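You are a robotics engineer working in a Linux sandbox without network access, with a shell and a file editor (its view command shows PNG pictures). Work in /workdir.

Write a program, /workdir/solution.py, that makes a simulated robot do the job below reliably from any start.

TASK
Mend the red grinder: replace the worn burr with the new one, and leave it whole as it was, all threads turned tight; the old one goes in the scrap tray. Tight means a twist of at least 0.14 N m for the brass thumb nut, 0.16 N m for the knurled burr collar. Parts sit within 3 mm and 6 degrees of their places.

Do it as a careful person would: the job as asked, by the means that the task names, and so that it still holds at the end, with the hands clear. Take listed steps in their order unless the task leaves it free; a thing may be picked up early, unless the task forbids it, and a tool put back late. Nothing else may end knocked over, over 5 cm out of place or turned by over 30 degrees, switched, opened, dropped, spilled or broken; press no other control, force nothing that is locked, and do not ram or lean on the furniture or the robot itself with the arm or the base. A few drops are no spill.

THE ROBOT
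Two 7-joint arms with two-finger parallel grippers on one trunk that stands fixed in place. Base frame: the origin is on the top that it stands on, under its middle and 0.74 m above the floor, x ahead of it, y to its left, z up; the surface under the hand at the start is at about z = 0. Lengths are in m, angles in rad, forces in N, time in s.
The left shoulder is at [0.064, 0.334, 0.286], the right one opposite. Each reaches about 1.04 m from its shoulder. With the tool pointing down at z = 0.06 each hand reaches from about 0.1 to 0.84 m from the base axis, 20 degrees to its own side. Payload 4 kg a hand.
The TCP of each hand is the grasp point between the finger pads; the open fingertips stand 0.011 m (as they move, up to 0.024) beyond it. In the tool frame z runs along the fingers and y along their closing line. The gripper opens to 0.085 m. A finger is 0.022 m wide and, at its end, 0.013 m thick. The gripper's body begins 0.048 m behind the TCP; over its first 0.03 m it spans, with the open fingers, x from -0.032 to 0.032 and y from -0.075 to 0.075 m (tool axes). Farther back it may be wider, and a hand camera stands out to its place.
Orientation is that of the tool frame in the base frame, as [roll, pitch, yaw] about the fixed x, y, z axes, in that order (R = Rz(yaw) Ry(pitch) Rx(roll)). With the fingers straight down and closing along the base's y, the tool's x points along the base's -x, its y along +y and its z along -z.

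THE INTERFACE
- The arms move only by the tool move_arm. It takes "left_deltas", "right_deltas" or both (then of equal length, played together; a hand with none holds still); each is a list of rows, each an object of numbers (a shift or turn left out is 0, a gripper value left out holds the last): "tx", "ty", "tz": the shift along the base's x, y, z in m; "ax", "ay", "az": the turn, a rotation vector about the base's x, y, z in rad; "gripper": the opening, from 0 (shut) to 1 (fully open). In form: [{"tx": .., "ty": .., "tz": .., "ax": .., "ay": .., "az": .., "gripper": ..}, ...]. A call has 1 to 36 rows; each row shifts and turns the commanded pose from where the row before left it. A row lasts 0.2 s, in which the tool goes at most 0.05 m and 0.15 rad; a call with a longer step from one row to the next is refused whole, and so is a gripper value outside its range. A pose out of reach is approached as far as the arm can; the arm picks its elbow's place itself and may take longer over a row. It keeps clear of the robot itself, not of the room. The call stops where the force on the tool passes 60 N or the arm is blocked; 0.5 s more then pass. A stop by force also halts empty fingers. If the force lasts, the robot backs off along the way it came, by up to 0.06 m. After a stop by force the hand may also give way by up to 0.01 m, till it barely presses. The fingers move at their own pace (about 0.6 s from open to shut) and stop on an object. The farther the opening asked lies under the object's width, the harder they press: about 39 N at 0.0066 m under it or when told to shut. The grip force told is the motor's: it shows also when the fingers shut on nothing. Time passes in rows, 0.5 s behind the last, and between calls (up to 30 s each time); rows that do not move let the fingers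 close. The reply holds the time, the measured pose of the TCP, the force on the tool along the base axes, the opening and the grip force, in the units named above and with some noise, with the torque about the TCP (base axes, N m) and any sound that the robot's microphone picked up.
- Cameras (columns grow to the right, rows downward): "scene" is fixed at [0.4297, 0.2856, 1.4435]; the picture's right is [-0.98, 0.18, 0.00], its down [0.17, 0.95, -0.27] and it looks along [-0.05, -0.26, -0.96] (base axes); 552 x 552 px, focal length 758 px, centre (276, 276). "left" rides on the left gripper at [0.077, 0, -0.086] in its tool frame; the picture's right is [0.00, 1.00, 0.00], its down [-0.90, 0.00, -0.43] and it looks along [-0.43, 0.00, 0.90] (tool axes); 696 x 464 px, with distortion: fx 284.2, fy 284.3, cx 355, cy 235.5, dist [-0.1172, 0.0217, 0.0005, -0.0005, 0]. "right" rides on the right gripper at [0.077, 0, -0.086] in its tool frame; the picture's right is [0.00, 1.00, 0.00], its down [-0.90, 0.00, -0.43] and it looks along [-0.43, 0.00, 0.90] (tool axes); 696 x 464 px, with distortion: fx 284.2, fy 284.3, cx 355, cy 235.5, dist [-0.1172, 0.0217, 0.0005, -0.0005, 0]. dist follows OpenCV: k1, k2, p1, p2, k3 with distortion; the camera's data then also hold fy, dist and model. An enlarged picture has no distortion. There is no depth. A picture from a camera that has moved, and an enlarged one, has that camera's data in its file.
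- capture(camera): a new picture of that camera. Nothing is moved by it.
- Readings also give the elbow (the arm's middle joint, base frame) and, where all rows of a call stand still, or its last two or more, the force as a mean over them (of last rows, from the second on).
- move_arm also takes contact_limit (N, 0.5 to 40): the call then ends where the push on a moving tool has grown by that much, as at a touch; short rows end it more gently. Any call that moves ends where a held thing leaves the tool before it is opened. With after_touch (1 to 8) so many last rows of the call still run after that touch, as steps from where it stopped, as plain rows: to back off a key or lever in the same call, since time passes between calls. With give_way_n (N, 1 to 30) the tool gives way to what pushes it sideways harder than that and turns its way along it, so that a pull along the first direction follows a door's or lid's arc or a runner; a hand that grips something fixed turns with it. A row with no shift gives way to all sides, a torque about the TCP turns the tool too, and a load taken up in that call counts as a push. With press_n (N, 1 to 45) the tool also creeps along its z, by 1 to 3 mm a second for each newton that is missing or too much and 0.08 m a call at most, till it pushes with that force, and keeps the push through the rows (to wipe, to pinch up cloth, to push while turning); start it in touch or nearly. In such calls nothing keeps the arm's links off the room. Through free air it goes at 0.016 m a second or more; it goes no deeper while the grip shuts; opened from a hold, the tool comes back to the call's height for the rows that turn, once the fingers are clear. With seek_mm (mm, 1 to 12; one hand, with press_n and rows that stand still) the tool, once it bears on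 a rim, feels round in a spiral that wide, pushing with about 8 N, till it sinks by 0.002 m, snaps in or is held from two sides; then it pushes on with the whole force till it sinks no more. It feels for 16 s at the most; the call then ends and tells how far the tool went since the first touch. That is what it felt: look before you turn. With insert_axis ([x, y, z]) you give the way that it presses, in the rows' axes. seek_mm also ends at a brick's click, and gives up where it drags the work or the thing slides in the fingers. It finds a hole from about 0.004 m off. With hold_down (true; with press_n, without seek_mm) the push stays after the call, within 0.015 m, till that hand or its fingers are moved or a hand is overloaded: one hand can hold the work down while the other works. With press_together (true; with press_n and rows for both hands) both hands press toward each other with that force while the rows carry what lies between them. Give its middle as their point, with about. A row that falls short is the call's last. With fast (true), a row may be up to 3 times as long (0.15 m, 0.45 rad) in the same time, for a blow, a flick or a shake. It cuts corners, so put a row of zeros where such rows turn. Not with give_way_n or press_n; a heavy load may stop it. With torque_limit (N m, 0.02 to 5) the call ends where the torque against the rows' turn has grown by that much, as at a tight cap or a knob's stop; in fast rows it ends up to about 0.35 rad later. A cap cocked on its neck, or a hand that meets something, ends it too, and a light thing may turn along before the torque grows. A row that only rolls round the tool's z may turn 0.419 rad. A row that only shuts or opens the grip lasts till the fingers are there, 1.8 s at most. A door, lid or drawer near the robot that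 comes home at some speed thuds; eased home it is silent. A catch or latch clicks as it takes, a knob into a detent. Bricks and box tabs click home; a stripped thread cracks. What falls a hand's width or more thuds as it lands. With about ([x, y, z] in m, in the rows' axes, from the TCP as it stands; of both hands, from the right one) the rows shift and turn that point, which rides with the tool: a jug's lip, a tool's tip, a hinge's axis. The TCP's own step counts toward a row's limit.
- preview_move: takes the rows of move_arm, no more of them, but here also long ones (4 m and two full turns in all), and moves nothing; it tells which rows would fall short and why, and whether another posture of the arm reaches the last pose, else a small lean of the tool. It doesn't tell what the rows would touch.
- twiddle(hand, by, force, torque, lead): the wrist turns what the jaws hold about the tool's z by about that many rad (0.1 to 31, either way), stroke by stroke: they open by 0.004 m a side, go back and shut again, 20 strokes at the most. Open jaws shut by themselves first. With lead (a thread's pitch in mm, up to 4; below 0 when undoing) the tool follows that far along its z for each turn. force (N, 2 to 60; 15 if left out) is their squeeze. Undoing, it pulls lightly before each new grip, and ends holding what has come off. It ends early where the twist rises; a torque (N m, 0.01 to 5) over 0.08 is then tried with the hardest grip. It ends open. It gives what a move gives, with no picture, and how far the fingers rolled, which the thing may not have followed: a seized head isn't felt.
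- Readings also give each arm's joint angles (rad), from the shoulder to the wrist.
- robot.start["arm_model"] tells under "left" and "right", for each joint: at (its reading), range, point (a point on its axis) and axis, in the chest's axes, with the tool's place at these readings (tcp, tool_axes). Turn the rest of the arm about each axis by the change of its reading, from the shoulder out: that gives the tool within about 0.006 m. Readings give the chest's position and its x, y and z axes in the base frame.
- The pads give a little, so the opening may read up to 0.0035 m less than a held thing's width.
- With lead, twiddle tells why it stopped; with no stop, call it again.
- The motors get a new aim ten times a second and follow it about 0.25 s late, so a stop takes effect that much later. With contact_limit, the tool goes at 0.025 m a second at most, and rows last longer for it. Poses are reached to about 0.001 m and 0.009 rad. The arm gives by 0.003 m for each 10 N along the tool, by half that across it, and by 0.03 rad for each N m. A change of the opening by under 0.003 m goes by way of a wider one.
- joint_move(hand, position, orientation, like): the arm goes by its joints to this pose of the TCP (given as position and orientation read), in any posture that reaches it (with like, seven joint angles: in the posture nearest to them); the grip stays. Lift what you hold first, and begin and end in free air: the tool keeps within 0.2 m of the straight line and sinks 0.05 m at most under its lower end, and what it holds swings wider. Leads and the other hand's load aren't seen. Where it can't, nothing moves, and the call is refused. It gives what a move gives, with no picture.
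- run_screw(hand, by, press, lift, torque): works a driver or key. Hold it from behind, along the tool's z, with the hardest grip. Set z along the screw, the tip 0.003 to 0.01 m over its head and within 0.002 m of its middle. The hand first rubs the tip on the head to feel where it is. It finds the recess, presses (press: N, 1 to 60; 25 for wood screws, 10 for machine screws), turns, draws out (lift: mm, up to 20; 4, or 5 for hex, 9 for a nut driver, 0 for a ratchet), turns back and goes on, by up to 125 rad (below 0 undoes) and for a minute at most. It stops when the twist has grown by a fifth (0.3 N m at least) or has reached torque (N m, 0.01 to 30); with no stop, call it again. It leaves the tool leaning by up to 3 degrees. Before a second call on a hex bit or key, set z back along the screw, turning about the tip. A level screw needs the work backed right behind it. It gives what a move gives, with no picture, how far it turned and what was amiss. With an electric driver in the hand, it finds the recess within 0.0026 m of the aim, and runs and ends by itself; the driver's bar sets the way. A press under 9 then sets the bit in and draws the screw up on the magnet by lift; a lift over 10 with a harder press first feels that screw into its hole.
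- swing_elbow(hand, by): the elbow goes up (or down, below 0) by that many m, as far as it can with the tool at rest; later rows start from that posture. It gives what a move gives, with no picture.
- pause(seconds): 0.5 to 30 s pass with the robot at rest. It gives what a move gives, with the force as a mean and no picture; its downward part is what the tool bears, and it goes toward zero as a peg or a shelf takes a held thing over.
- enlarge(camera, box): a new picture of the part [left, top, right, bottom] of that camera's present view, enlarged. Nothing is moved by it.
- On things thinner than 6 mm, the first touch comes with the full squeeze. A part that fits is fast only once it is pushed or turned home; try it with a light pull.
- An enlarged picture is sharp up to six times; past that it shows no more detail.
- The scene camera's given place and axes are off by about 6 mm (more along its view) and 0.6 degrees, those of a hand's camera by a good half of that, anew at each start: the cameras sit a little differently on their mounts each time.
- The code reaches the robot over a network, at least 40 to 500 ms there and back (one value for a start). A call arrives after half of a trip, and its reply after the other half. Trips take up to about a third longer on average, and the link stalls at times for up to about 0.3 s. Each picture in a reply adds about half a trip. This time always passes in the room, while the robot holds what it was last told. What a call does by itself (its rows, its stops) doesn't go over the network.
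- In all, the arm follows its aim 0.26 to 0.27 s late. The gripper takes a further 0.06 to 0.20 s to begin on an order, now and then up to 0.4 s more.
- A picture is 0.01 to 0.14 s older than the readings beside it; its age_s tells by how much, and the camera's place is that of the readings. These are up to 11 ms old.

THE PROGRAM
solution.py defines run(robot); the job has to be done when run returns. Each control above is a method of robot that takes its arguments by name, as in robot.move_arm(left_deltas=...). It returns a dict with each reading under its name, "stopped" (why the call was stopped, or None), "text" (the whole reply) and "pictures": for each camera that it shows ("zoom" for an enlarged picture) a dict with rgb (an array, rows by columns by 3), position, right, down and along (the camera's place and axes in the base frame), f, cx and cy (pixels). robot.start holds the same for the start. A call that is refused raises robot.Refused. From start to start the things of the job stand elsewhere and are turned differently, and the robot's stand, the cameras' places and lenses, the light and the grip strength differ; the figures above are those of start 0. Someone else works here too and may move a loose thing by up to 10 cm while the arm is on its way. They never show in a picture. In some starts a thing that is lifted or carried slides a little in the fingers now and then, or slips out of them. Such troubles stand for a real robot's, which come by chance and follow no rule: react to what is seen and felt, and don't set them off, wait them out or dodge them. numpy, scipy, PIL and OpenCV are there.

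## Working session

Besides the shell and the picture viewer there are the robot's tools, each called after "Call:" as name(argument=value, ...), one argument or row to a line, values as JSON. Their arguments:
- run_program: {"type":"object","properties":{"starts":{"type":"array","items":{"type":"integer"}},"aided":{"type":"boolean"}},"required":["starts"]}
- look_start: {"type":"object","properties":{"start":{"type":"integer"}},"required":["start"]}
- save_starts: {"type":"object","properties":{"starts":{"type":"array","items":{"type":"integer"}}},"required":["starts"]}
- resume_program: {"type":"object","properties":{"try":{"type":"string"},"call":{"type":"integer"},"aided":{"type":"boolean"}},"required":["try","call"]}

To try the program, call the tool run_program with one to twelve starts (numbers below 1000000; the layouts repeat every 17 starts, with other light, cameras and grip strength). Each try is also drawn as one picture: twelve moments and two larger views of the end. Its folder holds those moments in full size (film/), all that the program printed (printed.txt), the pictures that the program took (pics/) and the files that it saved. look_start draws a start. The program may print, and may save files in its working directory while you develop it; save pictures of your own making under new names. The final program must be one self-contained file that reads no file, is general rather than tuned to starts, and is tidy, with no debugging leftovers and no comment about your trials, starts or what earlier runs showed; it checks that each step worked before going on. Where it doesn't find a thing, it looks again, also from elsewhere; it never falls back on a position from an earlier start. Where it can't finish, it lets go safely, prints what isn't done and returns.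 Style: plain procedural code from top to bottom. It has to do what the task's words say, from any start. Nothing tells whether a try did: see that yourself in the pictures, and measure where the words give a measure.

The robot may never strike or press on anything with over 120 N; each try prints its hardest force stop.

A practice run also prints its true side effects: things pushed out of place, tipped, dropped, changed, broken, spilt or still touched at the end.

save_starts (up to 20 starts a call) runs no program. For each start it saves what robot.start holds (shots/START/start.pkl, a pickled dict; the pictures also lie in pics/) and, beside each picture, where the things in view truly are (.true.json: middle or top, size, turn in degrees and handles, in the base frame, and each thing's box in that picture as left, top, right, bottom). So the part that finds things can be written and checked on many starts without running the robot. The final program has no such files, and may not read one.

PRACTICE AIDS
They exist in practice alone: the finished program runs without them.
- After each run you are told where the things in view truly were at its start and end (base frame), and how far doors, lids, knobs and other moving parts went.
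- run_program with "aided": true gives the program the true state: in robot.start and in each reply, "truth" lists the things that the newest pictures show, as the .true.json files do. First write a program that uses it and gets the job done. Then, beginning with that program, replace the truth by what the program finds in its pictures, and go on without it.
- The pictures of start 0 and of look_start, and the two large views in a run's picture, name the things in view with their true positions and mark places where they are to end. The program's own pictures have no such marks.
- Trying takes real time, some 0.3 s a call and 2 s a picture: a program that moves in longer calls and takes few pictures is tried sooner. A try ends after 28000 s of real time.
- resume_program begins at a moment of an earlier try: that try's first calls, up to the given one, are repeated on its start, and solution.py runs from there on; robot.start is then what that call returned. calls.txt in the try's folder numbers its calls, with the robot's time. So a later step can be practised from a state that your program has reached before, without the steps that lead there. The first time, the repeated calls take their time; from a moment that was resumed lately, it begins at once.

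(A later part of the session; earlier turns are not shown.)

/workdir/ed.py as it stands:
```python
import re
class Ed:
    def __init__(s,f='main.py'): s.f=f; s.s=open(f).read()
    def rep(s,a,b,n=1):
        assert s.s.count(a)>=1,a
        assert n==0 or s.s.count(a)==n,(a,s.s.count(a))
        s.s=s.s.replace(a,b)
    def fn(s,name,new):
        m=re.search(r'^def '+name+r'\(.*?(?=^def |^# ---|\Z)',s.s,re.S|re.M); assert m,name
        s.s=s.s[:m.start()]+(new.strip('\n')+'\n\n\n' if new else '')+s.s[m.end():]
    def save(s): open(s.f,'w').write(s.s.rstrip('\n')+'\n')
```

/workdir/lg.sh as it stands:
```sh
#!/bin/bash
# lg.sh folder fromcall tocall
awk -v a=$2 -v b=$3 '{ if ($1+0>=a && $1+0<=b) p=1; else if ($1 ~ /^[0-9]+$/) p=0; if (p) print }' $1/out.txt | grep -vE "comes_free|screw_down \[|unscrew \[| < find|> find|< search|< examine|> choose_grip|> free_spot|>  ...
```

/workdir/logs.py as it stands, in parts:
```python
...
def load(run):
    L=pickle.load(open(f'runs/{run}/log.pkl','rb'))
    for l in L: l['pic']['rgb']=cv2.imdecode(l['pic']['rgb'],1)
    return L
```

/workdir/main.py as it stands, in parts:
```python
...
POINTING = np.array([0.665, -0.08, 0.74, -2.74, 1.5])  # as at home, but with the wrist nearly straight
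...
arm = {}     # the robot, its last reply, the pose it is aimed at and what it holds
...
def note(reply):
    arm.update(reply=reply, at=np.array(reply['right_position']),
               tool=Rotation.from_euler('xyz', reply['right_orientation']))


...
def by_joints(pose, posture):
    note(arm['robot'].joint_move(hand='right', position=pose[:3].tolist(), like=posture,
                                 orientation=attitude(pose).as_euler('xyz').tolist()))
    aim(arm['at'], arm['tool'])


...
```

Call:
run_program(
  starts=[38,40,42,52,53,54,55,56,57,58],
  aided=true,
)

```text
start 38: the program ran to its end; ended at 1381 s after 655 calls; force stops 0; side effects: none; picture: runs/027_start38/film.png
truly, at the start (base frame, m): red grinder middle [0.52, -0.142, 0.093], turned 134.0 degrees; new burr middle [0.434, -0.049, 0.012], turned 15.0 degrees; bean funnel middle [0.497, -0.164, 0.223], turned 134.0 degrees; brass thumb nut middle [0.497, -0.164, 0.183], turned 134.0 degrees; knurled burr collar middle [0.497, -0.164, 0.173], turned 134.0 degrees; worn burr middle [0.497, -0.164, 0.164], turned 134.0 degrees; scrap top [0.294, -0.007, 0.004], turned -60.0 degrees; scrap tray middle [0.294, -0.007, 0.014], turned -60.0 degrees
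truly, at the end (base frame, m): red grinder middle [0.52, -0.144, 0.093], turned 134.0 degrees; new burr middle [0.497, -0.166, 0.164], turned 93.0 degrees; bean funnel middle [0.497, -0.166, 0.223], turned -33.0 degrees; brass thumb nut middle [0.497, -0.166, 0.183], turned -143.0 degrees; knurled burr collar middle [0.497, -0.166, 0.173], turned -7.0 degrees; worn burr middle [0.326, 0.009, 0.018], turned 116.0 degrees; scrap top [0.297, -0.005, 0.004], turned -60.0 degrees; scrap tray middle [0.297, -0.005, 0.014], turned -60.0 degrees
DROP funnel at [0.6087, -0.2826, 0.1793] call 48
The funnel slipped out of the fingers.
DROP worn burr at [0.2931, -0.0076, 0.0755] call 279
The worn burr slipped out of the fingers.
DROP new burr at [0.4658, -0.1079, 0.2077] call 327
The new burr slipped out of the fingers.
The nut slipped out of the fingers.
DROP nut at [0.5066, -0.3163, 0.1006] call 470
The nut slipped out of the fingers.
The grinder is mended, and the worn burr is in the scrap tray.
 652 1374.0  > withdraw
 655 1381.0  END minelbow 0.4301 wall 1985 mount [-1.236, 1.047, -5.905, -1.847, 3.26, -4.149] bias [-0.213, 1.06, 0.0] [76.806, -0.129, -86.135] heading 45.0

start 40: the program ran to its end; ended at 949 s after 480 calls; force stops 0; side effects: gr burr worn was dropped, not set down; picture: runs/027_start40/film.png
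truly, at the start (base frame, m): red grinder middle [0.366, -0.065, 0.093], turned 133.0 degrees; new burr middle [0.261, 0.046, 0.012], turned 61.0 degrees; bean funnel middle [0.343, -0.087, 0.223], turned 133.0 degrees; brass thumb nut middle [0.343, -0.087, 0.183], turned 133.0 degrees; knurled burr collar middle [0.343, -0.087, 0.173], turned 133.0 degrees; worn burr middle [0.343, -0.087, 0.164], turned 133.0 degrees; scrap top [0.18, 0.15, 0.004], turned -136.0 degrees
truly, at the end (base frame, m): red grinder middle [0.366, -0.066, 0.093], turned 133.0 degrees; new burr middle [0.342, -0.087, 0.164], turned 9.0 degrees; bean funnel middle [0.343, -0.087, 0.223], turned 133.0 degrees; brass thumb nut middle [0.342, -0.088, 0.183], turned -122.0 degrees; knurled burr collar middle [0.342, -0.088, 0.173], turned -7.0 degrees; worn burr middle [0.181, 0.152, 0.016], turned 58.0 degrees; scrap top [0.18, 0.15, 0.004], turned -136.0 degrees; scrap tray middle [0.18, 0.15, 0.014], turned -136.0 degrees
DROP worn burr at [0.1791, 0.1515, 0.0718] call 191
The worn burr slipped out of the fingers.
The nut slipped out of the fingers.
DROP nut at [0.2508, -0.0692, 0.1774] call 273
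The nut slipped out of the fingers.
The grinder is mended, and the worn burr is in the scrap tray.
 477  943.3  > withdraw
 480  949.3  END minelbow 0.4965 wall 1513 mount [-2.494, 1.932, 4.067, -4.152, 2.014, -2.399] bias [-0.988, -0.019, 0.0] [76.681, 0.069, -86.09] heading 42.0

start 42: the program ran to its end; ended at 1110 s after 565 calls; force stops 0; side effects: none; picture: runs/027_start42/film.png
truly, at the start (base frame, m): red grinder middle [0.514, -0.182, 0.093], turned 122.0 degrees; new burr middle [0.407, 0.082, 0.012], turned 104.0 degrees; bean funnel middle [0.487, -0.198, 0.223], turned 122.0 degrees; brass thumb nut middle [0.487, -0.198, 0.183], turned 122.0 degrees; knurled burr collar middle [0.487, -0.198, 0.173], turned 122.0 degrees; scrap top [0.296, -0.004, 0.004], turned -120.0 degrees; leaflet middle [0.381, -0.556, 0.133], turned 145.0 degrees; scrap tray middle [0.296, -0.004, 0.014], turned -120.0 degrees
truly, at the end (base frame, m): red grinder middle [0.513, -0.183, 0.093], turned 121.0 degrees; new burr middle [0.486, -0.199, 0.164], turned 104.0 degrees; bean funnel middle [0.487, -0.199, 0.223], turned -168.0 degrees; brass thumb nut middle [0.486, -0.199, 0.183], turned -172.0 degrees; knurled burr collar middle [0.486, -0.199, 0.173], turned -142.0 degrees; worn burr middle [0.293, -0.008, 0.018], turned 145.0 degrees; scrap top [0.296, -0.004, 0.004], turned -119.0 degrees; scrap tray middle [0.296, -0.004, 0.014], turned -119.0 degrees
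DROP collar at [0.474, -0.198, 0.2915] call 98
The collar slipped out of the fingers.
DROP worn burr at [0.4497, -0.1601, 0.2207] call 210
The worn burr slipped out of the fingers.
DROP funnel at [0.5283, -0.27, 0.2804] call 431
The funnel slipped out of the fingers.
The grinder is mended, and the worn burr is in the scrap tray.
 562 1103.8  > withdraw
 565 1109.7  END minelbow 0.3701 wall 1801 mount [0.578, 0.802, -3.727, -0.857, -4.116, 4.507] bias [1.061, 0.142, 0.0] [76.821, -0.029, -86.137] heading 33.0

start 52: the program ran to its end; ended at 1014 s after 455 calls; force stops 0; side effects: none; picture: runs/027_start52/film.png
truly, at the start (base frame, m): red grinder middle [0.481, -0.116, 0.093], turned 146.0 degrees; new burr middle [0.277, -0.029, 0.012], turned 162.0 degrees; bean funnel middle [0.463, -0.142, 0.223], turned 146.0 degrees; brass thumb nut middle [0.463, -0.142, 0.183], turned 146.0 degrees; knurled burr collar middle [0.463, -0.142, 0.173], turned 146.0 degrees; scrap top [0.191, 0.134, 0.004], turned 135.0 degrees; scrap tray middle [0.191, 0.134, 0.014], turned 135.0 degrees
truly, at the end (base frame, m): red grinder middle [0.48, -0.116, 0.093], turned 146.0 degrees; new burr middle [0.463, -0.142, 0.164], turned 162.0 degrees; bean funnel middle [0.462, -0.142, 0.223], turned 102.0 degrees; brass thumb nut middle [0.462, -0.142, 0.183], turned -140.0 degrees; knurled burr collar middle [0.462, -0.142, 0.173], turned 2.0 degrees; worn burr middle [0.19, 0.135, 0.016], turned 149.0 degrees; scrap top [0.191, 0.135, 0.004], turned 135.0 degrees; scrap tray middle [0.191, 0.135, 0.014], turned 135.0 degrees
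DROP funnel at [0.5264, -0.1915, 0.2795] call 46
The funnel slipped out of the fingers.
DROP collar at [0.3088, -0.2407, 0.1311] call 171
The collar slipped out of the fingers.
The grinder is mended, and the worn burr is in the scrap tray.
 452 1007.7  > withdraw
 455 1014.0  END minelbow 0.378 wall 1527 mount [2.45, -0.148, -7.156, 2.958, -2.264, -5.713] bias [0.731, 0.244, 0.0] [76.77, 0.054, -86.135] heading 57.00000000000001

start 53: the program ran to its end; ended at 1203 s after 624 calls; force stops 0; side effects: none; picture: runs/027_start53/film.png
truly, at the start (base frame, m): red grinder middle [0.344, -0.179, 0.093], turned 85.0 degrees; new burr middle [0.262, 0.192, 0.012], turned 51.0 degrees; bean funnel middle [0.313, -0.176, 0.223], turned 85.0 degrees; brass thumb nut middle [0.313, -0.176, 0.183], turned 85.0 degrees; knurled burr collar middle [0.313, -0.176, 0.173], turned 85.0 degrees; scrap top [0.12, 0.134, 0.004], turned 135.0 degrees; leaflet middle [0.3, -0.559, 0.133], turned 140.0 degrees
truly, at the end (base frame, m): red grinder middle [0.344, -0.179, 0.093], turned 85.0 degrees; new burr middle [0.312, -0.177, 0.164], turned 149.0 degrees; bean funnel middle [0.312, -0.177, 0.223], turned 61.0 degrees; brass thumb nut middle [0.312, -0.177, 0.183], turned -157.0 degrees; knurled burr collar middle [0.312, -0.177, 0.173], turned 49.0 degrees; worn burr middle [0.125, 0.129, 0.016], turned 100.0 degrees; scrap top [0.12, 0.134, 0.004], turned 135.0 degrees; scrap tray middle [0.12, 0.134, 0.014], turned 135.0 degrees
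DROP funnel at [0.3424, -0.1137, 0.2997] call 45
The funnel slipped out of the fingers.
DROP collar at [0.3881, -0.319, 0.134] call 114
The collar slipped out of the fingers.
DROP worn burr at [0.1199, 0.1337, 0.0727] call 223
The worn burr slipped out of the fingers.
DROP new burr at [0.2942, -0.0429, 0.1744] call 254
The new burr slipped out of the fingers.
The new burr slipped out of the fingers.
The grinder is mended, and the worn burr is in the scrap tray.
 621 1197.2  > withdraw
 624 1202.4  END minelbow 0.3898 wall 1739 mount [-0.366, 0.198, -2.089, 0.62, 3.629, 3.042] bias [0.382, -0.963, 0.0] [76.778, -0.034, -85.984] heading 354.0

start 54: the program ran to its end; ended at 1850 s after 765 calls; force stops 0; side effects: gr burr worn was dropped, not set down; picture: runs/027_start54/film.png
truly, at the start (base frame, m): red grinder middle [0.461, -0.253, 0.093], turned 91.0 degrees; new burr middle [0.369, -0.053, 0.012], turned 69.0 degrees; bean funnel middle [0.43, -0.253, 0.223], turned 91.0 degrees; knurled burr collar middle [0.43, -0.253, 0.173], turned 91.0 degrees; scrap top [0.191, 0.064, 0.004], turned 135.0 degrees; leaflet middle [0.341, -0.534, 0.133], turned 121.0 degrees
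truly, at the end (base frame, m): red grinder middle [0.461, -0.252, 0.093], turned 92.0 degrees; new burr middle [0.429, -0.253, 0.164], turned 67.0 degrees; bean funnel middle [0.428, -0.253, 0.223], turned 90.0 degrees; knurled burr collar middle [0.429, -0.253, 0.173], turned 133.0 degrees; worn burr middle [0.188, 0.065, 0.016], turned 77.0 degrees; scrap top [0.191, 0.064, 0.004], turned 135.0 degrees; scrap tray middle [0.191, 0.064, 0.014], turned 135.0 degrees
DROP worn burr at [0.1896, 0.0641, 0.111] call 188
The worn burr slipped out of the fingers.
DROP new burr at [0.3681, -0.0527, 0.0988] call 220
The new burr slipped out of the fingers.
DROP nut at [0.4505, -0.1995, 0.2115] call 470
The nut slipped out of the fingers.
DROP collar at [0.4761, -0.2644, 0.292] call 596
The collar slipped out of the fingers.
The grinder is mended, and the worn burr is in the scrap tray.
 762 1844.2  > withdraw
 765 1849.5  END minelbow 0.4264 wall 2853 mount [2.749, -0.968, 6.047, 0.367, -0.02, -4.723] bias [-0.536, -0.597, 0.0] [76.753, 0.045, -86.104] heading 3.0000000000000004

start 55: the program ran to its end; ended at 1534 s after 705 calls; force stops 0; side effects: gr scrap was pushed out of place; picture: runs/027_start55/film.png
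truly, at the start (base frame, m): red grinder middle [0.52, -0.142, 0.093], turned 134.0 degrees; new burr middle [0.434, -0.049, 0.012], turned 15.0 degrees; bean funnel middle [0.497, -0.164, 0.223], turned 134.0 degrees; brass thumb nut middle [0.497, -0.164, 0.183], turned 134.0 degrees; knurled burr collar middle [0.497, -0.164, 0.173], turned 134.0 degrees; scrap top [0.294, -0.007, 0.004], turned -60.0 degrees; scrap tray middle [0.294, -0.007, 0.014], turned -60.0 degrees
truly, at the end (base frame, m): red grinder middle [0.519, -0.143, 0.093], turned 135.0 degrees; new burr middle [0.497, -0.165, 0.164], turned 65.0 degrees; bean funnel middle [0.497, -0.165, 0.223], turned 136.0 degrees; brass thumb nut middle [0.497, -0.165, 0.183], turned -140.0 degrees; knurled burr collar middle [0.497, -0.165, 0.173], turned 178.0 degrees; worn burr middle [0.243, 0.056, 0.016], turned 37.0 degrees; scrap top [0.243, 0.055, 0.004], turned -37.0 degrees; scrap tray middle [0.243, 0.055, 0.014], turned -37.0 degrees
DROP funnel at [0.498, -0.1638, 0.2695] call 44
The funnel slipped out of the fingers.
DROP worn burr at [0.4206, -0.106, 0.2108] call 183
The worn burr slipped out of the fingers.
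DROP new burr at [0.4953, -0.1647, 0.2554] call 320
The new burr slipped out of the fingers.
DROP collar at [0.5235, -0.2634, 0.2417] call 479
The collar slipped out of the fingers.
The collar slipped out of the fingers.
The grinder is mended, and the worn burr is in the scrap tray.
 702 1529.0  > withdraw
 705 1534.3  END minelbow 0.4629 wall 2498 mount [1.175, 2.388, -4.172, 3.598, -2.591, -6.29] bias [0.812, -0.292, 0.0] [76.857, -0.176, -86.147] heading 45.0

start 56: the program ran to its end; ended at 1304 s after 657 calls; force stops 0; side effects: none; picture: runs/027_start56/film.png
truly, at the start (base frame, m): red grinder middle [0.499, -0.257, 0.093], turned 131.0 degrees; new burr middle [0.291, -0.078, 0.012], turned 137.0 degrees; bean funnel middle [0.476, -0.278, 0.223], turned 131.0 degrees; brass thumb nut middle [0.476, -0.278, 0.183], turned 131.0 degrees; knurled burr collar middle [0.476, -0.278, 0.173], turned 131.0 degrees; scrap top [0.191, 0.064, 0.004], turned 135.0 degrees; leaflet middle [0.363, -0.545, 0.133], turned 141.0 degrees
truly, at the end (base frame, m): red grinder middle [0.498, -0.257, 0.093], turned 132.0 degrees; new burr middle [0.475, -0.278, 0.164], turned 86.0 degrees; bean funnel middle [0.475, -0.279, 0.223], turned 174.0 degrees; brass thumb nut middle [0.475, -0.278, 0.183], turned -141.0 degrees; knurled burr collar middle [0.475, -0.278, 0.173], turned 69.0 degrees; worn burr middle [0.194, 0.058, 0.018], turned -141.0 degrees; scrap top [0.191, 0.064, 0.004], turned 135.0 degrees; scrap tray middle [0.191, 0.064, 0.014], turned 135.0 degrees
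DROP collar at [0.4535, -0.1076, 0.1301] call 89
The collar slipped out of the fingers.
DROP worn burr at [0.4292, -0.2282, 0.217] call 231
The worn burr slipped out of the fingers.
The new burr slipped out of the fingers.
DROP new burr at [0.4285, -0.2299, 0.2157] call 327
The new burr slipped out of the fingers.
DROP funnel at [0.589, -0.3964, 0.1797] call 578
The funnel slipped out of the fingers.
The grinder is mended, and the worn burr is in the scrap tray.
 654 1298.2  > withdraw
 657 1304.0  END minelbow 0.3925 wall 2036 mount [1.634, -2.449, 2.92, 2.957, 11.515, 4.424] bias [0.921, -0.218, 0.0] [76.851, 0.071, -86.063] heading 42.0

start 57: the program ran to its end; ended at 1452 s after 701 calls; force stops 0; side effects: none; picture: runs/027_start57/film.png
truly, at the start (base frame, m): red grinder middle [0.366, -0.065, 0.093], turned 133.0 degrees; new burr middle [0.261, 0.046, 0.012], turned 61.0 degrees; bean funnel middle [0.343, -0.087, 0.223], turned 133.0 degrees; brass thumb nut middle [0.343, -0.087, 0.183], turned 133.0 degrees; knurled burr collar middle [0.343, -0.087, 0.173], turned 133.0 degrees; scrap top [0.18, 0.15, 0.004], turned -136.0 degrees; scrap tray middle [0.18, 0.15, 0.014], turned -136.0 degrees
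truly, at the end (base frame, m): red grinder middle [0.366, -0.066, 0.093], turned 133.0 degrees; new burr middle [0.343, -0.087, 0.164], turned 29.0 degrees; bean funnel middle [0.343, -0.087, 0.223], turned 128.0 degrees; brass thumb nut middle [0.343, -0.087, 0.183], turned 58.0 degrees; knurled burr collar middle [0.343, -0.087, 0.173], turned -162.0 degrees; worn burr middle [0.167, 0.159, 0.016], turned 47.0 degrees; scrap top [0.169, 0.16, 0.004], turned -133.0 degrees; scrap tray middle [0.169, 0.16, 0.014], turned -133.0 degrees
DROP funnel at [0.3563, -0.1187, 0.2977] call 44
The funnel slipped out of the fingers.
DROP collar at [0.4092, -0.1129, 0.2543] call 99
The collar slipped out of the fingers.
DROP nut at [0.3348, 0.0183, 0.1387] call 251
The nut slipped out of the fingers.
DROP new burr at [0.2605, 0.0465, 0.1103] call 384
The new burr slipped out of the fingers.
The grinder is mended, and the worn burr is in the scrap tray.
 698 1447.6  > withdraw
 701 1452.4  END minelbow 0.4331 wall 2397 mount [-0.171, 2.779, 4.452, 2.93, 6.004, -2.059] bias [-0.517, -0.666, 0.0] [76.809, -0.055, -86.123] heading 42.0

start 58: the program ran to its end; ended at 1029 s after 508 calls; force stops 0; side effects: none; picture: runs/027_start58/film.png
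truly, at the start (base frame, m): red grinder middle [0.349, -0.146, 0.093], turned 115.0 degrees; new burr middle [0.341, 0.059, 0.012], turned -152.0 degrees; bean funnel middle [0.32, -0.16, 0.223], turned 115.0 degrees; brass thumb nut middle [0.32, -0.16, 0.183], turned 115.0 degrees; knurled burr collar middle [0.32, -0.16, 0.173], turned 115.0 degrees; scrap top [0.12, 0.064, 0.004], turned 135.0 degrees
truly, at the end (base frame, m): red grinder middle [0.347, -0.146, 0.093], turned 117.0 degrees; new burr middle [0.318, -0.16, 0.164], turned -152.0 degrees; bean funnel middle [0.319, -0.16, 0.223], turned 116.0 degrees; knurled burr collar middle [0.319, -0.16, 0.173], turned -14.0 degrees; worn burr middle [0.118, 0.061, 0.016], turned 120.0 degrees; scrap top [0.12, 0.064, 0.004], turned 135.0 degrees; scrap tray middle [0.12, 0.064, 0.014], turned 135.0 degrees
DROP nut at [0.3961, -0.1657, 0.2123] call 267
The nut slipped out of the fingers.
The grinder is mended, and the worn burr is in the scrap tray.
 505 1023.5  > withdraw
 508 1029.0  END minelbow 0.408 wall 1537 mount [1.583, 0.711, -1.858, -0.279, 2.362, -11.287] bias [0.662, -0.428, 0.0] [76.831, 0.092, -86.127] heading 27.0
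```

```bash
cd /workdir; python3 - <<'E'
import pickle,numpy as np
for s in (55,57,38):
    D=pickle.load(open(f'runs/027_start{s}/log2.pkl','rb')); last=None
    for i,p in enumerate(D['log']):
        t=p['truth'].get('scrap tray')
        if t:
            c=(tuple(t['centre']),t.get('turn'))
            if c!=last: print(s,i,p['call'],c)
            last=c
E
grep -h "WRIST\|by_joints\|leant" runs/027_*/out.txt | cut -c1-200 | grep -v "by_joints \[0.38" | head -30
```

```text
55 4 12 ((0.294, -0.007, 0.014), None)
55 26 187 ((0.243, 0.055, 0.014), None)
57 5 13 ((0.18, 0.15, 0.014), None)
57 40 255 ((0.169, 0.159, 0.014), None)
57 59 369 ((0.169, 0.16, 0.014), None)
38 4 13 ((0.294, -0.007, 0.014), None)
38 36 285 ((0.297, -0.005, 0.014), None)
 333  662.2      WRIST [0.38, 0.934, -1.103, 2.313, 1.307, 0.836, -0.494] [0.191, -0.06, 0.061, -1.2, -0.0]
 334  664.6      WRIST [0.382, 0.93, -1.105, 2.313, 1.304, 0.836, -0.494] [0.191, -0.06, 0.026, -1.2, -0.0]
  87  214.9      WRIST [-0.365, 1.23, -1.529, 2.527, -1.365, -1.457, 1.082] [0.387, -0.209, 0.041, -2.994, 0.419]
  88  216.8      WRIST [-0.576, 0.92, -1.963, 2.194, -1.97, -1.511, 1.45] [0.387, -0.209, 0.061, -2.994, 0.419]
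  89  218.7      WRIST [-0.586, 0.874, -1.894, 1.747, -2.332, -1.703, 1.353] [0.387, -0.21, 0.227, -3.095, 0.349]
  90  220.6      WRIST [-0.586, 0.874, -1.894, 1.751, -2.33, -1.703, 1.353] [0.385, -0.215, 0.296, -3.6, -0.0]
 100  221.8       WRIST [-0.583, 0.813, -1.93, 1.614, -2.379, -1.805, 1.41] [0.385, -0.215, 0.296, -3.6, -0.0]
 101  227.8       WRIST [-0.614, 0.672, -1.876, 1.457, -2.485, -1.857, 1.557] [0.385, -0.215, 0.346, -3.6, -0.0]
 101  229.1     > by_joints [0.665, -0.08, 0.74, -2.74, 1.5] [-0.614,0.672,-1.876]
 102  229.1        WRIST [-0.529, 0.611, -1.859, 1.279, -1.443, -0.831, 2.208] [0.385, -0.215, 0.4, -3.6, -0.0]
 102  234.0     > by_joints [0.665, -0.08, 0.74, -2.74, 1.5] [0.400,0.200,0]
 104  234.0       WRIST [-0.614, 0.764, -2.213, 1.119, -2.056, -1.388, 2.955] [0.665, -0.08, 0.74, -2.737, 1.503]
 105  236.3       WRIST [-0.323, 0.923, -2.519, 1.03, -1.855, -2.044, 3.06] [0.563, -0.123, 0.636, -2.321, 0.966]
 106  238.2      WRIST [-0.426, 0.822, -2.026, 1.189, -2.079, -1.876, 2.723] [0.489, -0.154, 0.558, -2.023, 0.576]
 107  240.1      WRIST [-0.309, 0.874, -1.566, 1.145, -2.227, -1.845, 2.307] [0.511, -0.173, 0.459, -2.481, 0.315]
 108  242.0      WRIST [-0.337, 1.121, -1.391, 1.028, -2.361, -1.791, 1.943] [0.538, -0.198, 0.336, -3.054, -0.011]
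 109  243.9      WRIST [-0.117, 0.827, -0.508, 1.04, -3.005, -1.593, 2.36] [0.566, -0.222, 0.212, -3.627, -0.337]
 110  246.7      WRIST [-0.476, 1.183, -0.927, 1.045, -2.92, -1.447, 1.897] [0.566, -0.222, 0.212, -3.627, -0.337]
 111  248.6      WRIST [-0.447, 1.147, -0.82, 1.045, -3.011, -1.44, 1.955] [0.593, -0.246, 0.119, -4.2, -0.663]
 112  250.1      WRIST [-0.468, 1.21, -0.88, 1.065, -2.932, -1.395, 1.934] [0.593, -0.246, 0.119, -4.2, -0.663]
 113  251.2      WRIST [-0.428, 1.168, -0.749, 1.065, -3.049, -1.388, 2.009] [0.593, -0.246, 0.089, -4.2, -0.663]
 114  252.8      WRIST [-0.426, 1.173, -0.749, 1.056, -3.047, -1.391, 2.009] [0.593, -0.246, 0.089, -4.2, -0.663]
 115  254.1      WRIST [-0.513, 1.36, -1.066, 1.065, -2.7, -1.377, 1.84] [0.593, -0.246, 0.089, -4.2, -0.663]
 116  260.0      WRIST [-0.513, 1.36, -1.066, 1.065, -2.7, -1.377, 1.841] [0.592, -0.246, 0.044, -4.198, -0.669]
 117  262.0      WRIST [-0.51, 1.279, -1.108, 1.035, -2.731, -1.468, 1.796] [0.592, -0.246, 0.044, -4.198, -0.669]
 118  263.4      WRIST [-0.419, 1.152, -0.747, 1.038, -3.058, -1.424, 1.997] [0.592, -0.246, 0.104, -4.198, -0.669]
 120  265.3       WRIST [-0.286, 1.194, -0.935, 0.885, -2.676, -1.662, 2.187] [0.592, -0.246, 0.104, -4.198, -0.669]
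 121  267.7       WRIST [-0.194, 1.1, -0.579, 0.894, -2.965, -1.609, 2.344] [0.591, -0.244, 0.116, -3.718, -0.491]
 122  269.7       WRIST [-0.169, 1.03, -0.81, 1.047, -2.569, -1.552, 2.649] [0.591, -0.244, 0.116, -3.718, -0.491]
 123  271.6       WRIST [0.009, 0.918, -0.319, 1.058, -2.939, -1.459, 2.875] [0.59, -0.242, 0.132, -3.119, -0.268]
```

```bash
cd /workdir && grep -c WRIST runs/027_*/out.txt; grep -n "by_joints" runs/027_start52/out.txt | cut -c1-150; grep WRIST runs/027_start52/out.txt | tail -6 | cut -c1-150;  ./lg.sh runs/027_start55 178 215 150; python3 - <<'E'
import pickle,numpy as np
for s,n in ((55,'worn burr'),(57,'brass thumb nut')):
    D=pickle.load(open(f'runs/027_start{s}/log2.pkl','rb')); last=None
    for i,p in enumerate(D['log']):
        t=p['truth'].get(n)
        if t:
            c=(tuple(t['centre']))
            if c!=last: print(s,i,p['call'],c)
            last=c
print(t)
E
```

```text
runs/027_start38/out.txt:0
runs/027_start40/out.txt:2
runs/027_start42/out.txt:0
runs/027_start52/out.txt:31
runs/027_start53/out.txt:18
runs/027_start54/out.txt:4
runs/027_start55/out.txt:0
runs/027_start56/out.txt:5
runs/027_start57/out.txt:0
runs/027_start58/out.txt:0
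2:   1    3.4   > by_joints [0.38, -0.2, 0.45, -1.571, 0.0] [0.400,0.200,0]
73: 101  229.1     > by_joints [0.665, -0.08, 0.74, -2.74, 1.5] [-0.614,0.672,-1.876]
75: 102  234.0     > by_joints [0.665, -0.08, 0.74, -2.74, 1.5] [0.400,0.200,0]
120: 128  283.0     > by_joints [0.665, -0.08, 0.74, -2.74, 1.5] [-0.192,0.766,-1.190]
122: 129  288.6     > by_joints [0.665, -0.08, 0.74, -2.74, 1.5] [0.400,0.200,0]
123: 130  295.8     > by_joints [0.38, -0.2, 0.45, -1.571, 0.0] [0.400,0.200,0]
 123  271.6       WRIST [0.009, 0.918, -0.319, 1.058, -2.939, -1.459, 2.875] [0.59, -0.242, 0.132, -3.119, -0.268]
 124  273.7       WRIST [-0.281, 0.906, -0.946, 1.342, -2.407, -1.297, 3.07] [0.59, -0.242, 0.132, -3.119, -0.268]
 125  275.6       WRIST [-0.377, 0.993, -1.183, 1.382, -2.227, -1.36, 3.07] [0.589, -0.24, 0.147, -2.52, -0.045]
 127  277.0       WRIST [-0.361, 0.895, -1.148, 1.316, -2.328, -1.412, 2.77] [0.589, -0.24, 0.15, -2.4, -0.0]
 128  281.0       WRIST [-0.192, 0.766, -1.19, 0.737, -2.377, -1.934, 2.974] [0.589, -0.24, 0.2, -2.77, -0.0]
 129  283.0        WRIST [-0.532, 0.239, -1.225, 1.274, -2.196, -0.368, 2.443] [0.589, -0.24, 0.4, -2.77, -0.0]
181 > scrap
DROP worn burr at [0.4206, -0.106, 0.2108] call 183
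The worn burr slipped out of the fingers.
187 examine_axis #26 0.29 <worn burr [497.4, -163.7, 158.0] t2> err [205.5, -93.4, 158.0] t180
187 > search worn burr
187 > examine_top worn burr
191 examine_top #28 0.44 <worn burr [470.2, -199.1, 149.1] t114> err [185.6, -121.0, 132.2] t180
191 > changed_places worn burr
200 < changed_places [[0.17, 0.067, 0.0], [0.213, 0.12, 0.0], [0.278, 0.002, 0.0], [0.5, -0.348, 0.0], [0.523, -0.315, 0.0], [0.283, -0.203, 0.0], [0.
203 examine #33 0.59 <worn burr [187.0, 41.9, 18.5] t112> err [-98.4, 120.8, 2.0] t180
206 examine #34 0.30 <worn burr [169.9, 70.4, 18.3] t110> err [-113.0, 133.7, 2.1] t180
206 examine #34 0.25 <worn burr [179.6, 44.7, 19.4] t96> err [-106.1, 124.8, 6.1] t180
209 examine #35 0.39 <worn burr [185.3, 129.7, 18.7] t113> err [-99.6, 208.2, 2.0] t180
212 examine #36 0.25 <worn burr [210.2, 117.5, 19.3] t115> err [-73.1, 181.0, 2.2] t180
212 examine #36 0.38 <worn burr [238.0, 113.6, 16.6] t73> err [-60.9, 174.4, 8.0] t180
215 examine #37 0.50 <worn burr [251.9, 5.4, 22.7] t113> err [-33.5, 84.4, 6.0] t180
55 0 4 (0.497, -0.164, 0.164)
55 20 99 (0.497, -0.165, 0.164)
55 26 187 (0.292, -0.07, 0.012)
55 64 296 (0.242, 0.056, 0.173)
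55 65 303 (0.243, 0.056, 0.016)
57 0 4 (0.343, -0.087, 0.183)
57 40 255 (0.256, 0.095, 0.008)
57 52 317 (0.547, -0.321, 0.01)
57 55 351 (0.254, -0.205, 0.008)
57 95 497 (0.251, -0.163, 0.008)
57 96 502 (0.247, -0.115, 0.008)
57 105 553 (0.271, -0.221, 0.008)
57 107 567 (0.345, -0.087, 0.233)
57 108 568 (0.345, -0.087, 0.232)
57 109 575 (0.343, -0.087, 0.19)
57 110 631 (0.343, -0.087, 0.183)
{'name': 'brass thumb nut', 'centre': [0.343, -0.087, 0.183], 'size': [0.021, 0.021, 0.015], 'yaw': 58.0, 'tilt': 0, 'foot_top_z': [0.176, 0.191]}
```

```bash
cd /workdir && python3 - <<'E'
from ed import Ed
e=Ed()
e.rep("""            by_joints(POINTING, arm['reply']['right_joint angles'])
""","""            by_joints(POINTING, arm['reply']['right_joint angles'])
            raise_elbow()
""")
e.rep("""            note(arm['robot'].swing_elbow(hand='right', by=0.2))
""","""            raise_elbow()
""")
e.rep('''def move(*poses''','''def raise_elbow():
    note(arm['robot'].swing_elbow(hand='right', by=0.2))


def move(*poses''')
e.rep('''    """Rise, and bring the arm into a posture that leaves the wrist free to roll both ways."""''',
'''    """Rise, and bring the arm into a posture that leaves the wrist free to roll both ways.

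    A flipped wrist can only be turned back while it is nearly straight.
    """''')
e.save()
E
awk 'length>120' main.py; python3 -m pyflakes main.py 2>&1 | head; cp main.py solution.py; cp main.py main_v5.py; python3 -c "import solution"
```

```text
python3.13: No module named pyflakes
```

Call:
run_program(
  starts=[100,101,102,103,104,105,106,107,108,109,110,111],
)

```text
start 100: the program ran to its end; ended at 774 s after 378 calls; force stops 0; side effects: none; picture: runs/028_start100/film.png
truly, at the start (base frame, m): red grinder middle [0.435, -0.234, 0.093], turned -175.0 degrees; new burr middle [0.269, -0.115, 0.012], turned -178.0 degrees; bean funnel middle [0.437, -0.266, 0.223], turned -175.0 degrees; brass thumb nut middle [0.437, -0.266, 0.183], turned -175.0 degrees; knurled burr collar middle [0.437, -0.266, 0.173], turned -175.0 degrees; scrap top [0.307, 0.016, 0.004], turned -51.0 degrees; leaflet middle [0.319, -0.54, 0.133], turned 125.0 degrees; scrap tray middle [0.307, 0.016, 0.014], turned -51.0 degrees
truly, at the end (base frame, m): red grinder middle [0.434, -0.235, 0.093], turned -175.0 degrees; new burr middle [0.437, -0.266, 0.164], turned -179.0 degrees; bean funnel middle [0.438, -0.266, 0.223], turned -175.0 degrees; brass thumb nut middle [0.437, -0.266, 0.183], turned -80.0 degrees; knurled burr collar middle [0.437, -0.266, 0.173], turned 44.0 degrees; worn burr middle [0.308, 0.016, 0.016], turned -179.0 degrees; scrap top [0.307, 0.016, 0.004], turned -51.0 degrees; scrap tray middle [0.307, 0.016, 0.014], turned -51.0 degrees
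The grinder is mended, and the worn burr is in the scrap tray.

start 101: the program ran to its end; ended at 1007 s after 547 calls; force stops 0; side effects: none; picture: runs/028_start101/film.png
truly, at the start (base frame, m): red grinder middle [0.439, -0.118, 0.093], turned 77.0 degrees; new burr middle [0.29, 0.046, 0.012], turned -40.0 degrees; bean funnel middle [0.408, -0.111, 0.223], turned 77.0 degrees; knurled burr collar middle [0.408, -0.111, 0.173], turned 77.0 degrees; scrap top [0.191, 0.134, 0.004], turned 135.0 degrees
truly, at the end (base frame, m): red grinder middle [0.438, -0.119, 0.093], turned 78.0 degrees; new burr middle [0.407, -0.112, 0.164], turned 28.0 degrees; bean funnel middle [0.407, -0.111, 0.223], turned 77.0 degrees; knurled burr collar middle [0.407, -0.112, 0.173], turned -63.0 degrees; worn burr middle [0.188, 0.137, 0.016], turned 83.0 degrees; scrap top [0.191, 0.134, 0.004], turned 135.0 degrees; scrap tray middle [0.191, 0.134, 0.014], turned 135.0 degrees
The worn burr slipped out of the fingers.
The worn burr slipped out of the fingers.
The grinder is mended, and the worn burr is in the scrap tray.

start 102: the program ran to its end; ended at 795 s after 401 calls; force stops 0; side effects: none; picture: runs/028_start102/film.png
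truly, at the start (base frame, m): red grinder middle [0.478, -0.14, 0.093], turned 86.0 degrees; new burr middle [0.299, 0.038, 0.012], turned -159.0 degrees; bean funnel middle [0.446, -0.138, 0.223], turned 86.0 degrees; brass thumb nut middle [0.446, -0.138, 0.183], turned 86.0 degrees; knurled burr collar middle [0.446, -0.138, 0.173], turned 86.0 degrees; scrap top [0.156, 0.099, 0.004], turned 135.0 degrees; scrap tray middle [0.156, 0.099, 0.014], turned 135.0 degrees
truly, at the end (base frame, m): red grinder middle [0.477, -0.137, 0.093], turned 87.0 degrees; new burr middle [0.446, -0.135, 0.164], turned -124.0 degrees; bean funnel middle [0.445, -0.135, 0.223], turned 86.0 degrees; brass thumb nut middle [0.445, -0.136, 0.183], turned -170.0 degrees; knurled burr collar middle [0.445, -0.136, 0.173], turned -53.0 degrees; worn burr middle [0.155, 0.101, 0.016], turned 89.0 degrees; scrap top [0.156, 0.099, 0.004], turned 135.0 degrees; scrap tray middle [0.156, 0.099, 0.014], turned 135.0 degrees
The grinder is mended, and the worn burr is in the scrap tray.

start 103: the program ran to its end; ended at 795 s after 416 calls; force stops 0; side effects: none; picture: runs/028_start103/film.png
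truly, at the start (base frame, m): red grinder middle [0.481, -0.116, 0.093], turned 146.0 degrees; new burr middle [0.277, -0.029, 0.012], turned 162.0 degrees; bean funnel middle [0.463, -0.142, 0.223], turned 146.0 degrees; knurled burr collar middle [0.463, -0.142, 0.173], turned 146.0 degrees; scrap top [0.191, 0.134, 0.004], turned 135.0 degrees; leaflet middle [0.478, -0.546, 0.133], turned 122.0 degrees
truly, at the end (base frame, m): red grinder middle [0.48, -0.115, 0.093], turned 147.0 degrees; new burr middle [0.462, -0.141, 0.164], turned 161.0 degrees; bean funnel middle [0.462, -0.142, 0.223], turned 145.0 degrees; knurled burr collar middle [0.462, -0.142, 0.173], turned 10.0 degrees; worn burr middle [0.19, 0.139, 0.016], turned 149.0 degrees; scrap top [0.191, 0.134, 0.004], turned 135.0 degrees; scrap tray middle [0.191, 0.134, 0.014], turned 135.0 degrees
The grinder is mended, and the worn burr is in the scrap tray.

start 104: the program ran to its end; ended at 687 s after 372 calls; force stops 0; side effects: none; picture: runs/028_start104/film.png
truly, at the start (base frame, m): red grinder middle [0.344, -0.179, 0.093], turned 85.0 degrees; new burr middle [0.262, 0.192, 0.012], turned 51.0 degrees; bean funnel middle [0.313, -0.176, 0.223], turned 85.0 degrees; brass thumb nut middle [0.313, -0.176, 0.183], turned 85.0 degrees; knurled burr collar middle [0.313, -0.176, 0.173], turned 85.0 degrees; worn burr middle [0.313, -0.176, 0.164], turned 85.0 degrees; scrap top [0.12, 0.134, 0.004], turned 135.0 degrees
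truly, at the end (base frame, m): red grinder middle [0.343, -0.179, 0.093], turned 85.0 degrees; new burr middle [0.312, -0.176, 0.164], turned 50.0 degrees; bean funnel middle [0.312, -0.176, 0.223], turned 84.0 degrees; knurled burr collar middle [0.312, -0.176, 0.173], turned -56.0 degrees; worn burr middle [0.119, 0.135, 0.016], turned 88.0 degrees; scrap top [0.12, 0.134, 0.004], turned 135.0 degrees; scrap tray middle [0.12, 0.134, 0.014], turned 135.0 degrees
The grinder is mended, and the worn burr is in the scrap tray.

start 105: the program ran to its end; ended at 786 s after 371 calls; force stops 0; side effects: none; picture: runs/028_start105/film.png
truly, at the start (base frame, m): red grinder middle [0.461, -0.253, 0.093], turned 91.0 degrees; new burr middle [0.369, -0.053, 0.012], turned 69.0 degrees; bean funnel middle [0.43, -0.253, 0.223], turned 91.0 degrees; knurled burr collar middle [0.43, -0.253, 0.173], turned 91.0 degrees; scrap top [0.191, 0.064, 0.004], turned 135.0 degrees; leaflet middle [0.341, -0.534, 0.133], turned 121.0 degrees
truly, at the end (base frame, m): red grinder middle [0.46, -0.253, 0.093], turned 92.0 degrees; new burr middle [0.429, -0.255, 0.164], turned 69.0 degrees; bean funnel middle [0.429, -0.254, 0.223], turned 91.0 degrees; knurled burr collar middle [0.429, -0.254, 0.173], turned -50.0 degrees; worn burr middle [0.19, 0.065, 0.016], turned 93.0 degrees; scrap top [0.191, 0.064, 0.004], turned 135.0 degrees; scrap tray middle [0.191, 0.064, 0.014], turned 135.0 degrees
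The grinder is mended, and the worn burr is in the scrap tray.

start 106: the program ran to its end; ended at 736 s after 347 calls; force stops 0; side effects: none; picture: runs/028_start106/film.png
truly, at the start (base frame, m): red grinder middle [0.52, -0.142, 0.093], turned 134.0 degrees; new burr middle [0.434, -0.049, 0.012], turned 15.0 degrees; bean funnel middle [0.497, -0.164, 0.223], turned 134.0 degrees; brass thumb nut middle [0.497, -0.164, 0.183], turned 134.0 degrees; knurled burr collar middle [0.497, -0.164, 0.173], turned 134.0 degrees; scrap top [0.294, -0.007, 0.004], turned -60.0 degrees
truly, at the end (base frame, m): red grinder middle [0.519, -0.143, 0.093], turned 134.0 degrees; new burr middle [0.497, -0.165, 0.164], turned -89.0 degrees; bean funnel middle [0.497, -0.164, 0.223], turned 134.0 degrees; brass thumb nut middle [0.497, -0.165, 0.183], turned -126.0 degrees; knurled burr collar middle [0.497, -0.165, 0.173], turned -8.0 degrees; worn burr middle [0.293, -0.005, 0.016], turned 123.0 degrees; scrap top [0.294, -0.007, 0.004], turned -60.0 degrees; scrap tray middle [0.294, -0.007, 0.014], turned -60.0 degrees
The grinder is mended, and the worn burr is in the scrap tray.

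start 107: the program ran to its end; ended at 781 s after 421 calls; force stops 0; side effects: none; picture: runs/028_start107/film.png
truly, at the start (base frame, m): red grinder middle [0.499, -0.257, 0.093], turned 131.0 degrees; new burr middle [0.291, -0.078, 0.012], turned 137.0 degrees; bean funnel middle [0.476, -0.278, 0.223], turned 131.0 degrees; brass thumb nut middle [0.476, -0.278, 0.183], turned 131.0 degrees; knurled burr collar middle [0.476, -0.278, 0.173], turned 131.0 degrees; scrap top [0.191, 0.064, 0.004], turned 135.0 degrees; leaflet middle [0.363, -0.545, 0.133], turned 141.0 degrees; scrap tray middle [0.191, 0.064, 0.014], turned 135.0 degrees
truly, at the end (base frame, m): red grinder middle [0.498, -0.257, 0.093], turned 132.0 degrees; new burr middle [0.474, -0.278, 0.164], turned 137.0 degrees; bean funnel middle [0.474, -0.278, 0.223], turned 131.0 degrees; brass thumb nut middle [0.474, -0.278, 0.183], turned -125.0 degrees; knurled burr collar middle [0.474, -0.278, 0.173], turned -7.0 degrees; worn burr middle [0.189, 0.063, 0.016], turned 135.0 degrees; scrap top [0.191, 0.064, 0.004], turned 135.0 degrees; scrap tray middle [0.191, 0.064, 0.014], turned 135.0 degrees
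The grinder is mended, and the worn burr is in the scrap tray.

start 108: the program ran to its end; ended at 743 s after 361 calls; force stops 0; side effects: none; picture: runs/028_start108/film.png
truly, at the start (base frame, m): red grinder middle [0.366, -0.065, 0.093], turned 133.0 degrees; new burr middle [0.261, 0.046, 0.012], turned 61.0 degrees; bean funnel middle [0.343, -0.087, 0.223], turned 133.0 degrees; brass thumb nut middle [0.343, -0.087, 0.183], turned 133.0 degrees; knurled burr collar middle [0.343, -0.087, 0.173], turned 133.0 degrees; scrap top [0.18, 0.15, 0.004], turned -136.0 degrees; scrap tray middle [0.18, 0.15, 0.014], turned -136.0 degrees
truly, at the end (base frame, m): red grinder middle [0.366, -0.066, 0.093], turned 133.0 degrees; new burr middle [0.343, -0.088, 0.164], turned 9.0 degrees; bean funnel middle [0.343, -0.088, 0.223], turned 132.0 degrees; brass thumb nut middle [0.343, -0.087, 0.183], turned -125.0 degrees; knurled burr collar middle [0.343, -0.087, 0.173], turned -8.0 degrees; worn burr middle [0.179, 0.151, 0.016], turned 45.0 degrees; scrap top [0.18, 0.15, 0.004], turned -136.0 degrees; scrap tray middle [0.18, 0.15, 0.014], turned -136.0 degrees
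The grinder is mended, and the worn burr is in the scrap tray.

start 109: the program ran to its end; ended at 662 s after 366 calls; force stops 0; side effects: none; picture: runs/028_start109/film.png
truly, at the start (base frame, m): red grinder middle [0.349, -0.146, 0.093], turned 115.0 degrees; new burr middle [0.341, 0.059, 0.012], turned -152.0 degrees; bean funnel middle [0.32, -0.16, 0.223], turned 115.0 degrees; brass thumb nut middle [0.32, -0.16, 0.183], turned 115.0 degrees; knurled burr collar middle [0.32, -0.16, 0.173], turned 115.0 degrees; scrap top [0.12, 0.064, 0.004], turned 135.0 degrees; leaflet middle [0.396, -0.542, 0.133], turned 142.0 degrees
truly, at the end (base frame, m): red grinder middle [0.348, -0.146, 0.093], turned 116.0 degrees; new burr middle [0.32, -0.16, 0.164], turned -152.0 degrees; bean funnel middle [0.32, -0.16, 0.223], turned 116.0 degrees; knurled burr collar middle [0.32, -0.16, 0.173], turned -26.0 degrees; worn burr middle [0.121, 0.065, 0.016], turned 119.0 degrees; scrap top [0.12, 0.064, 0.004], turned 135.0 degrees; scrap tray middle [0.12, 0.064, 0.014], turned 135.0 degrees
The grinder is mended, and the worn burr is in the scrap tray.

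start 110: the program ran to its end; ended at 825 s after 394 calls; force stops 0; side effects: gr nut on the floor; picture: runs/028_start110/film.png
truly, at the start (base frame, m): red grinder middle [0.514, -0.182, 0.093], turned 122.0 degrees; new burr middle [0.407, 0.082, 0.012], turned 104.0 degrees; bean funnel middle [0.487, -0.198, 0.223], turned 122.0 degrees; brass thumb nut middle [0.487, -0.198, 0.183], turned 122.0 degrees; knurled burr collar middle [0.487, -0.198, 0.173], turned 122.0 degrees; worn burr middle [0.487, -0.198, 0.164], turned 122.0 degrees; scrap top [0.296, -0.004, 0.004], turned -120.0 degrees; scrap tray middle [0.296, -0.004, 0.014], turned -120.0 degrees
truly, at the end (base frame, m): red grinder middle [0.514, -0.182, 0.093], turned 122.0 degrees; new burr middle [0.487, -0.199, 0.164], turned 105.0 degrees; bean funnel middle [0.57, -0.34, 0.028], turned 122.0 degrees; brass thumb nut middle [1.087, -0.186, -0.73], turned 31.0 degrees; knurled burr collar middle [0.309, -0.199, 0.033], turned -125.0 degrees; worn burr middle [0.294, 0.001, 0.016], turned 49.0 degrees; scrap top [0.296, -0.004, 0.004], turned -120.0 degrees; scrap tray middle [0.296, -0.004, 0.014], turned -120.0 degrees
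The nut slipped out of the fingers.
Stopped: the nut was not found. Not done: fit the nut, fit the collar, fit the funnel, check the worn burr

start 111: the program ran to its end; ended at 805 s after 433 calls; force stops 0; side effects: none; picture: runs/028_start111/film.png
truly, at the start (base frame, m): red grinder middle [0.358, -0.2, 0.093], turned 122.0 degrees; new burr middle [0.324, -0.052, 0.012], turned -19.0 degrees; bean funnel middle [0.332, -0.216, 0.223], turned 122.0 degrees; knurled burr collar middle [0.332, -0.216, 0.173], turned 122.0 degrees; scrap top [0.212, 0.156, 0.004], turned 138.0 degrees; leaflet middle [0.362, -0.548, 0.133], turned 128.0 degrees
truly, at the end (base frame, m): red grinder middle [0.358, -0.2, 0.093], turned 122.0 degrees; new burr middle [0.331, -0.216, 0.164], turned -53.0 degrees; bean funnel middle [0.332, -0.217, 0.223], turned 122.0 degrees; knurled burr collar middle [0.331, -0.217, 0.173], turned -14.0 degrees; worn burr middle [0.209, 0.155, 0.016], turned 128.0 degrees; scrap top [0.212, 0.156, 0.004], turned 138.0 degrees; scrap tray middle [0.212, 0.156, 0.014], turned 138.0 degrees
The nut slipped out of the fingers.
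The grinder is mended, and the worn burr is in the scrap tray.
```

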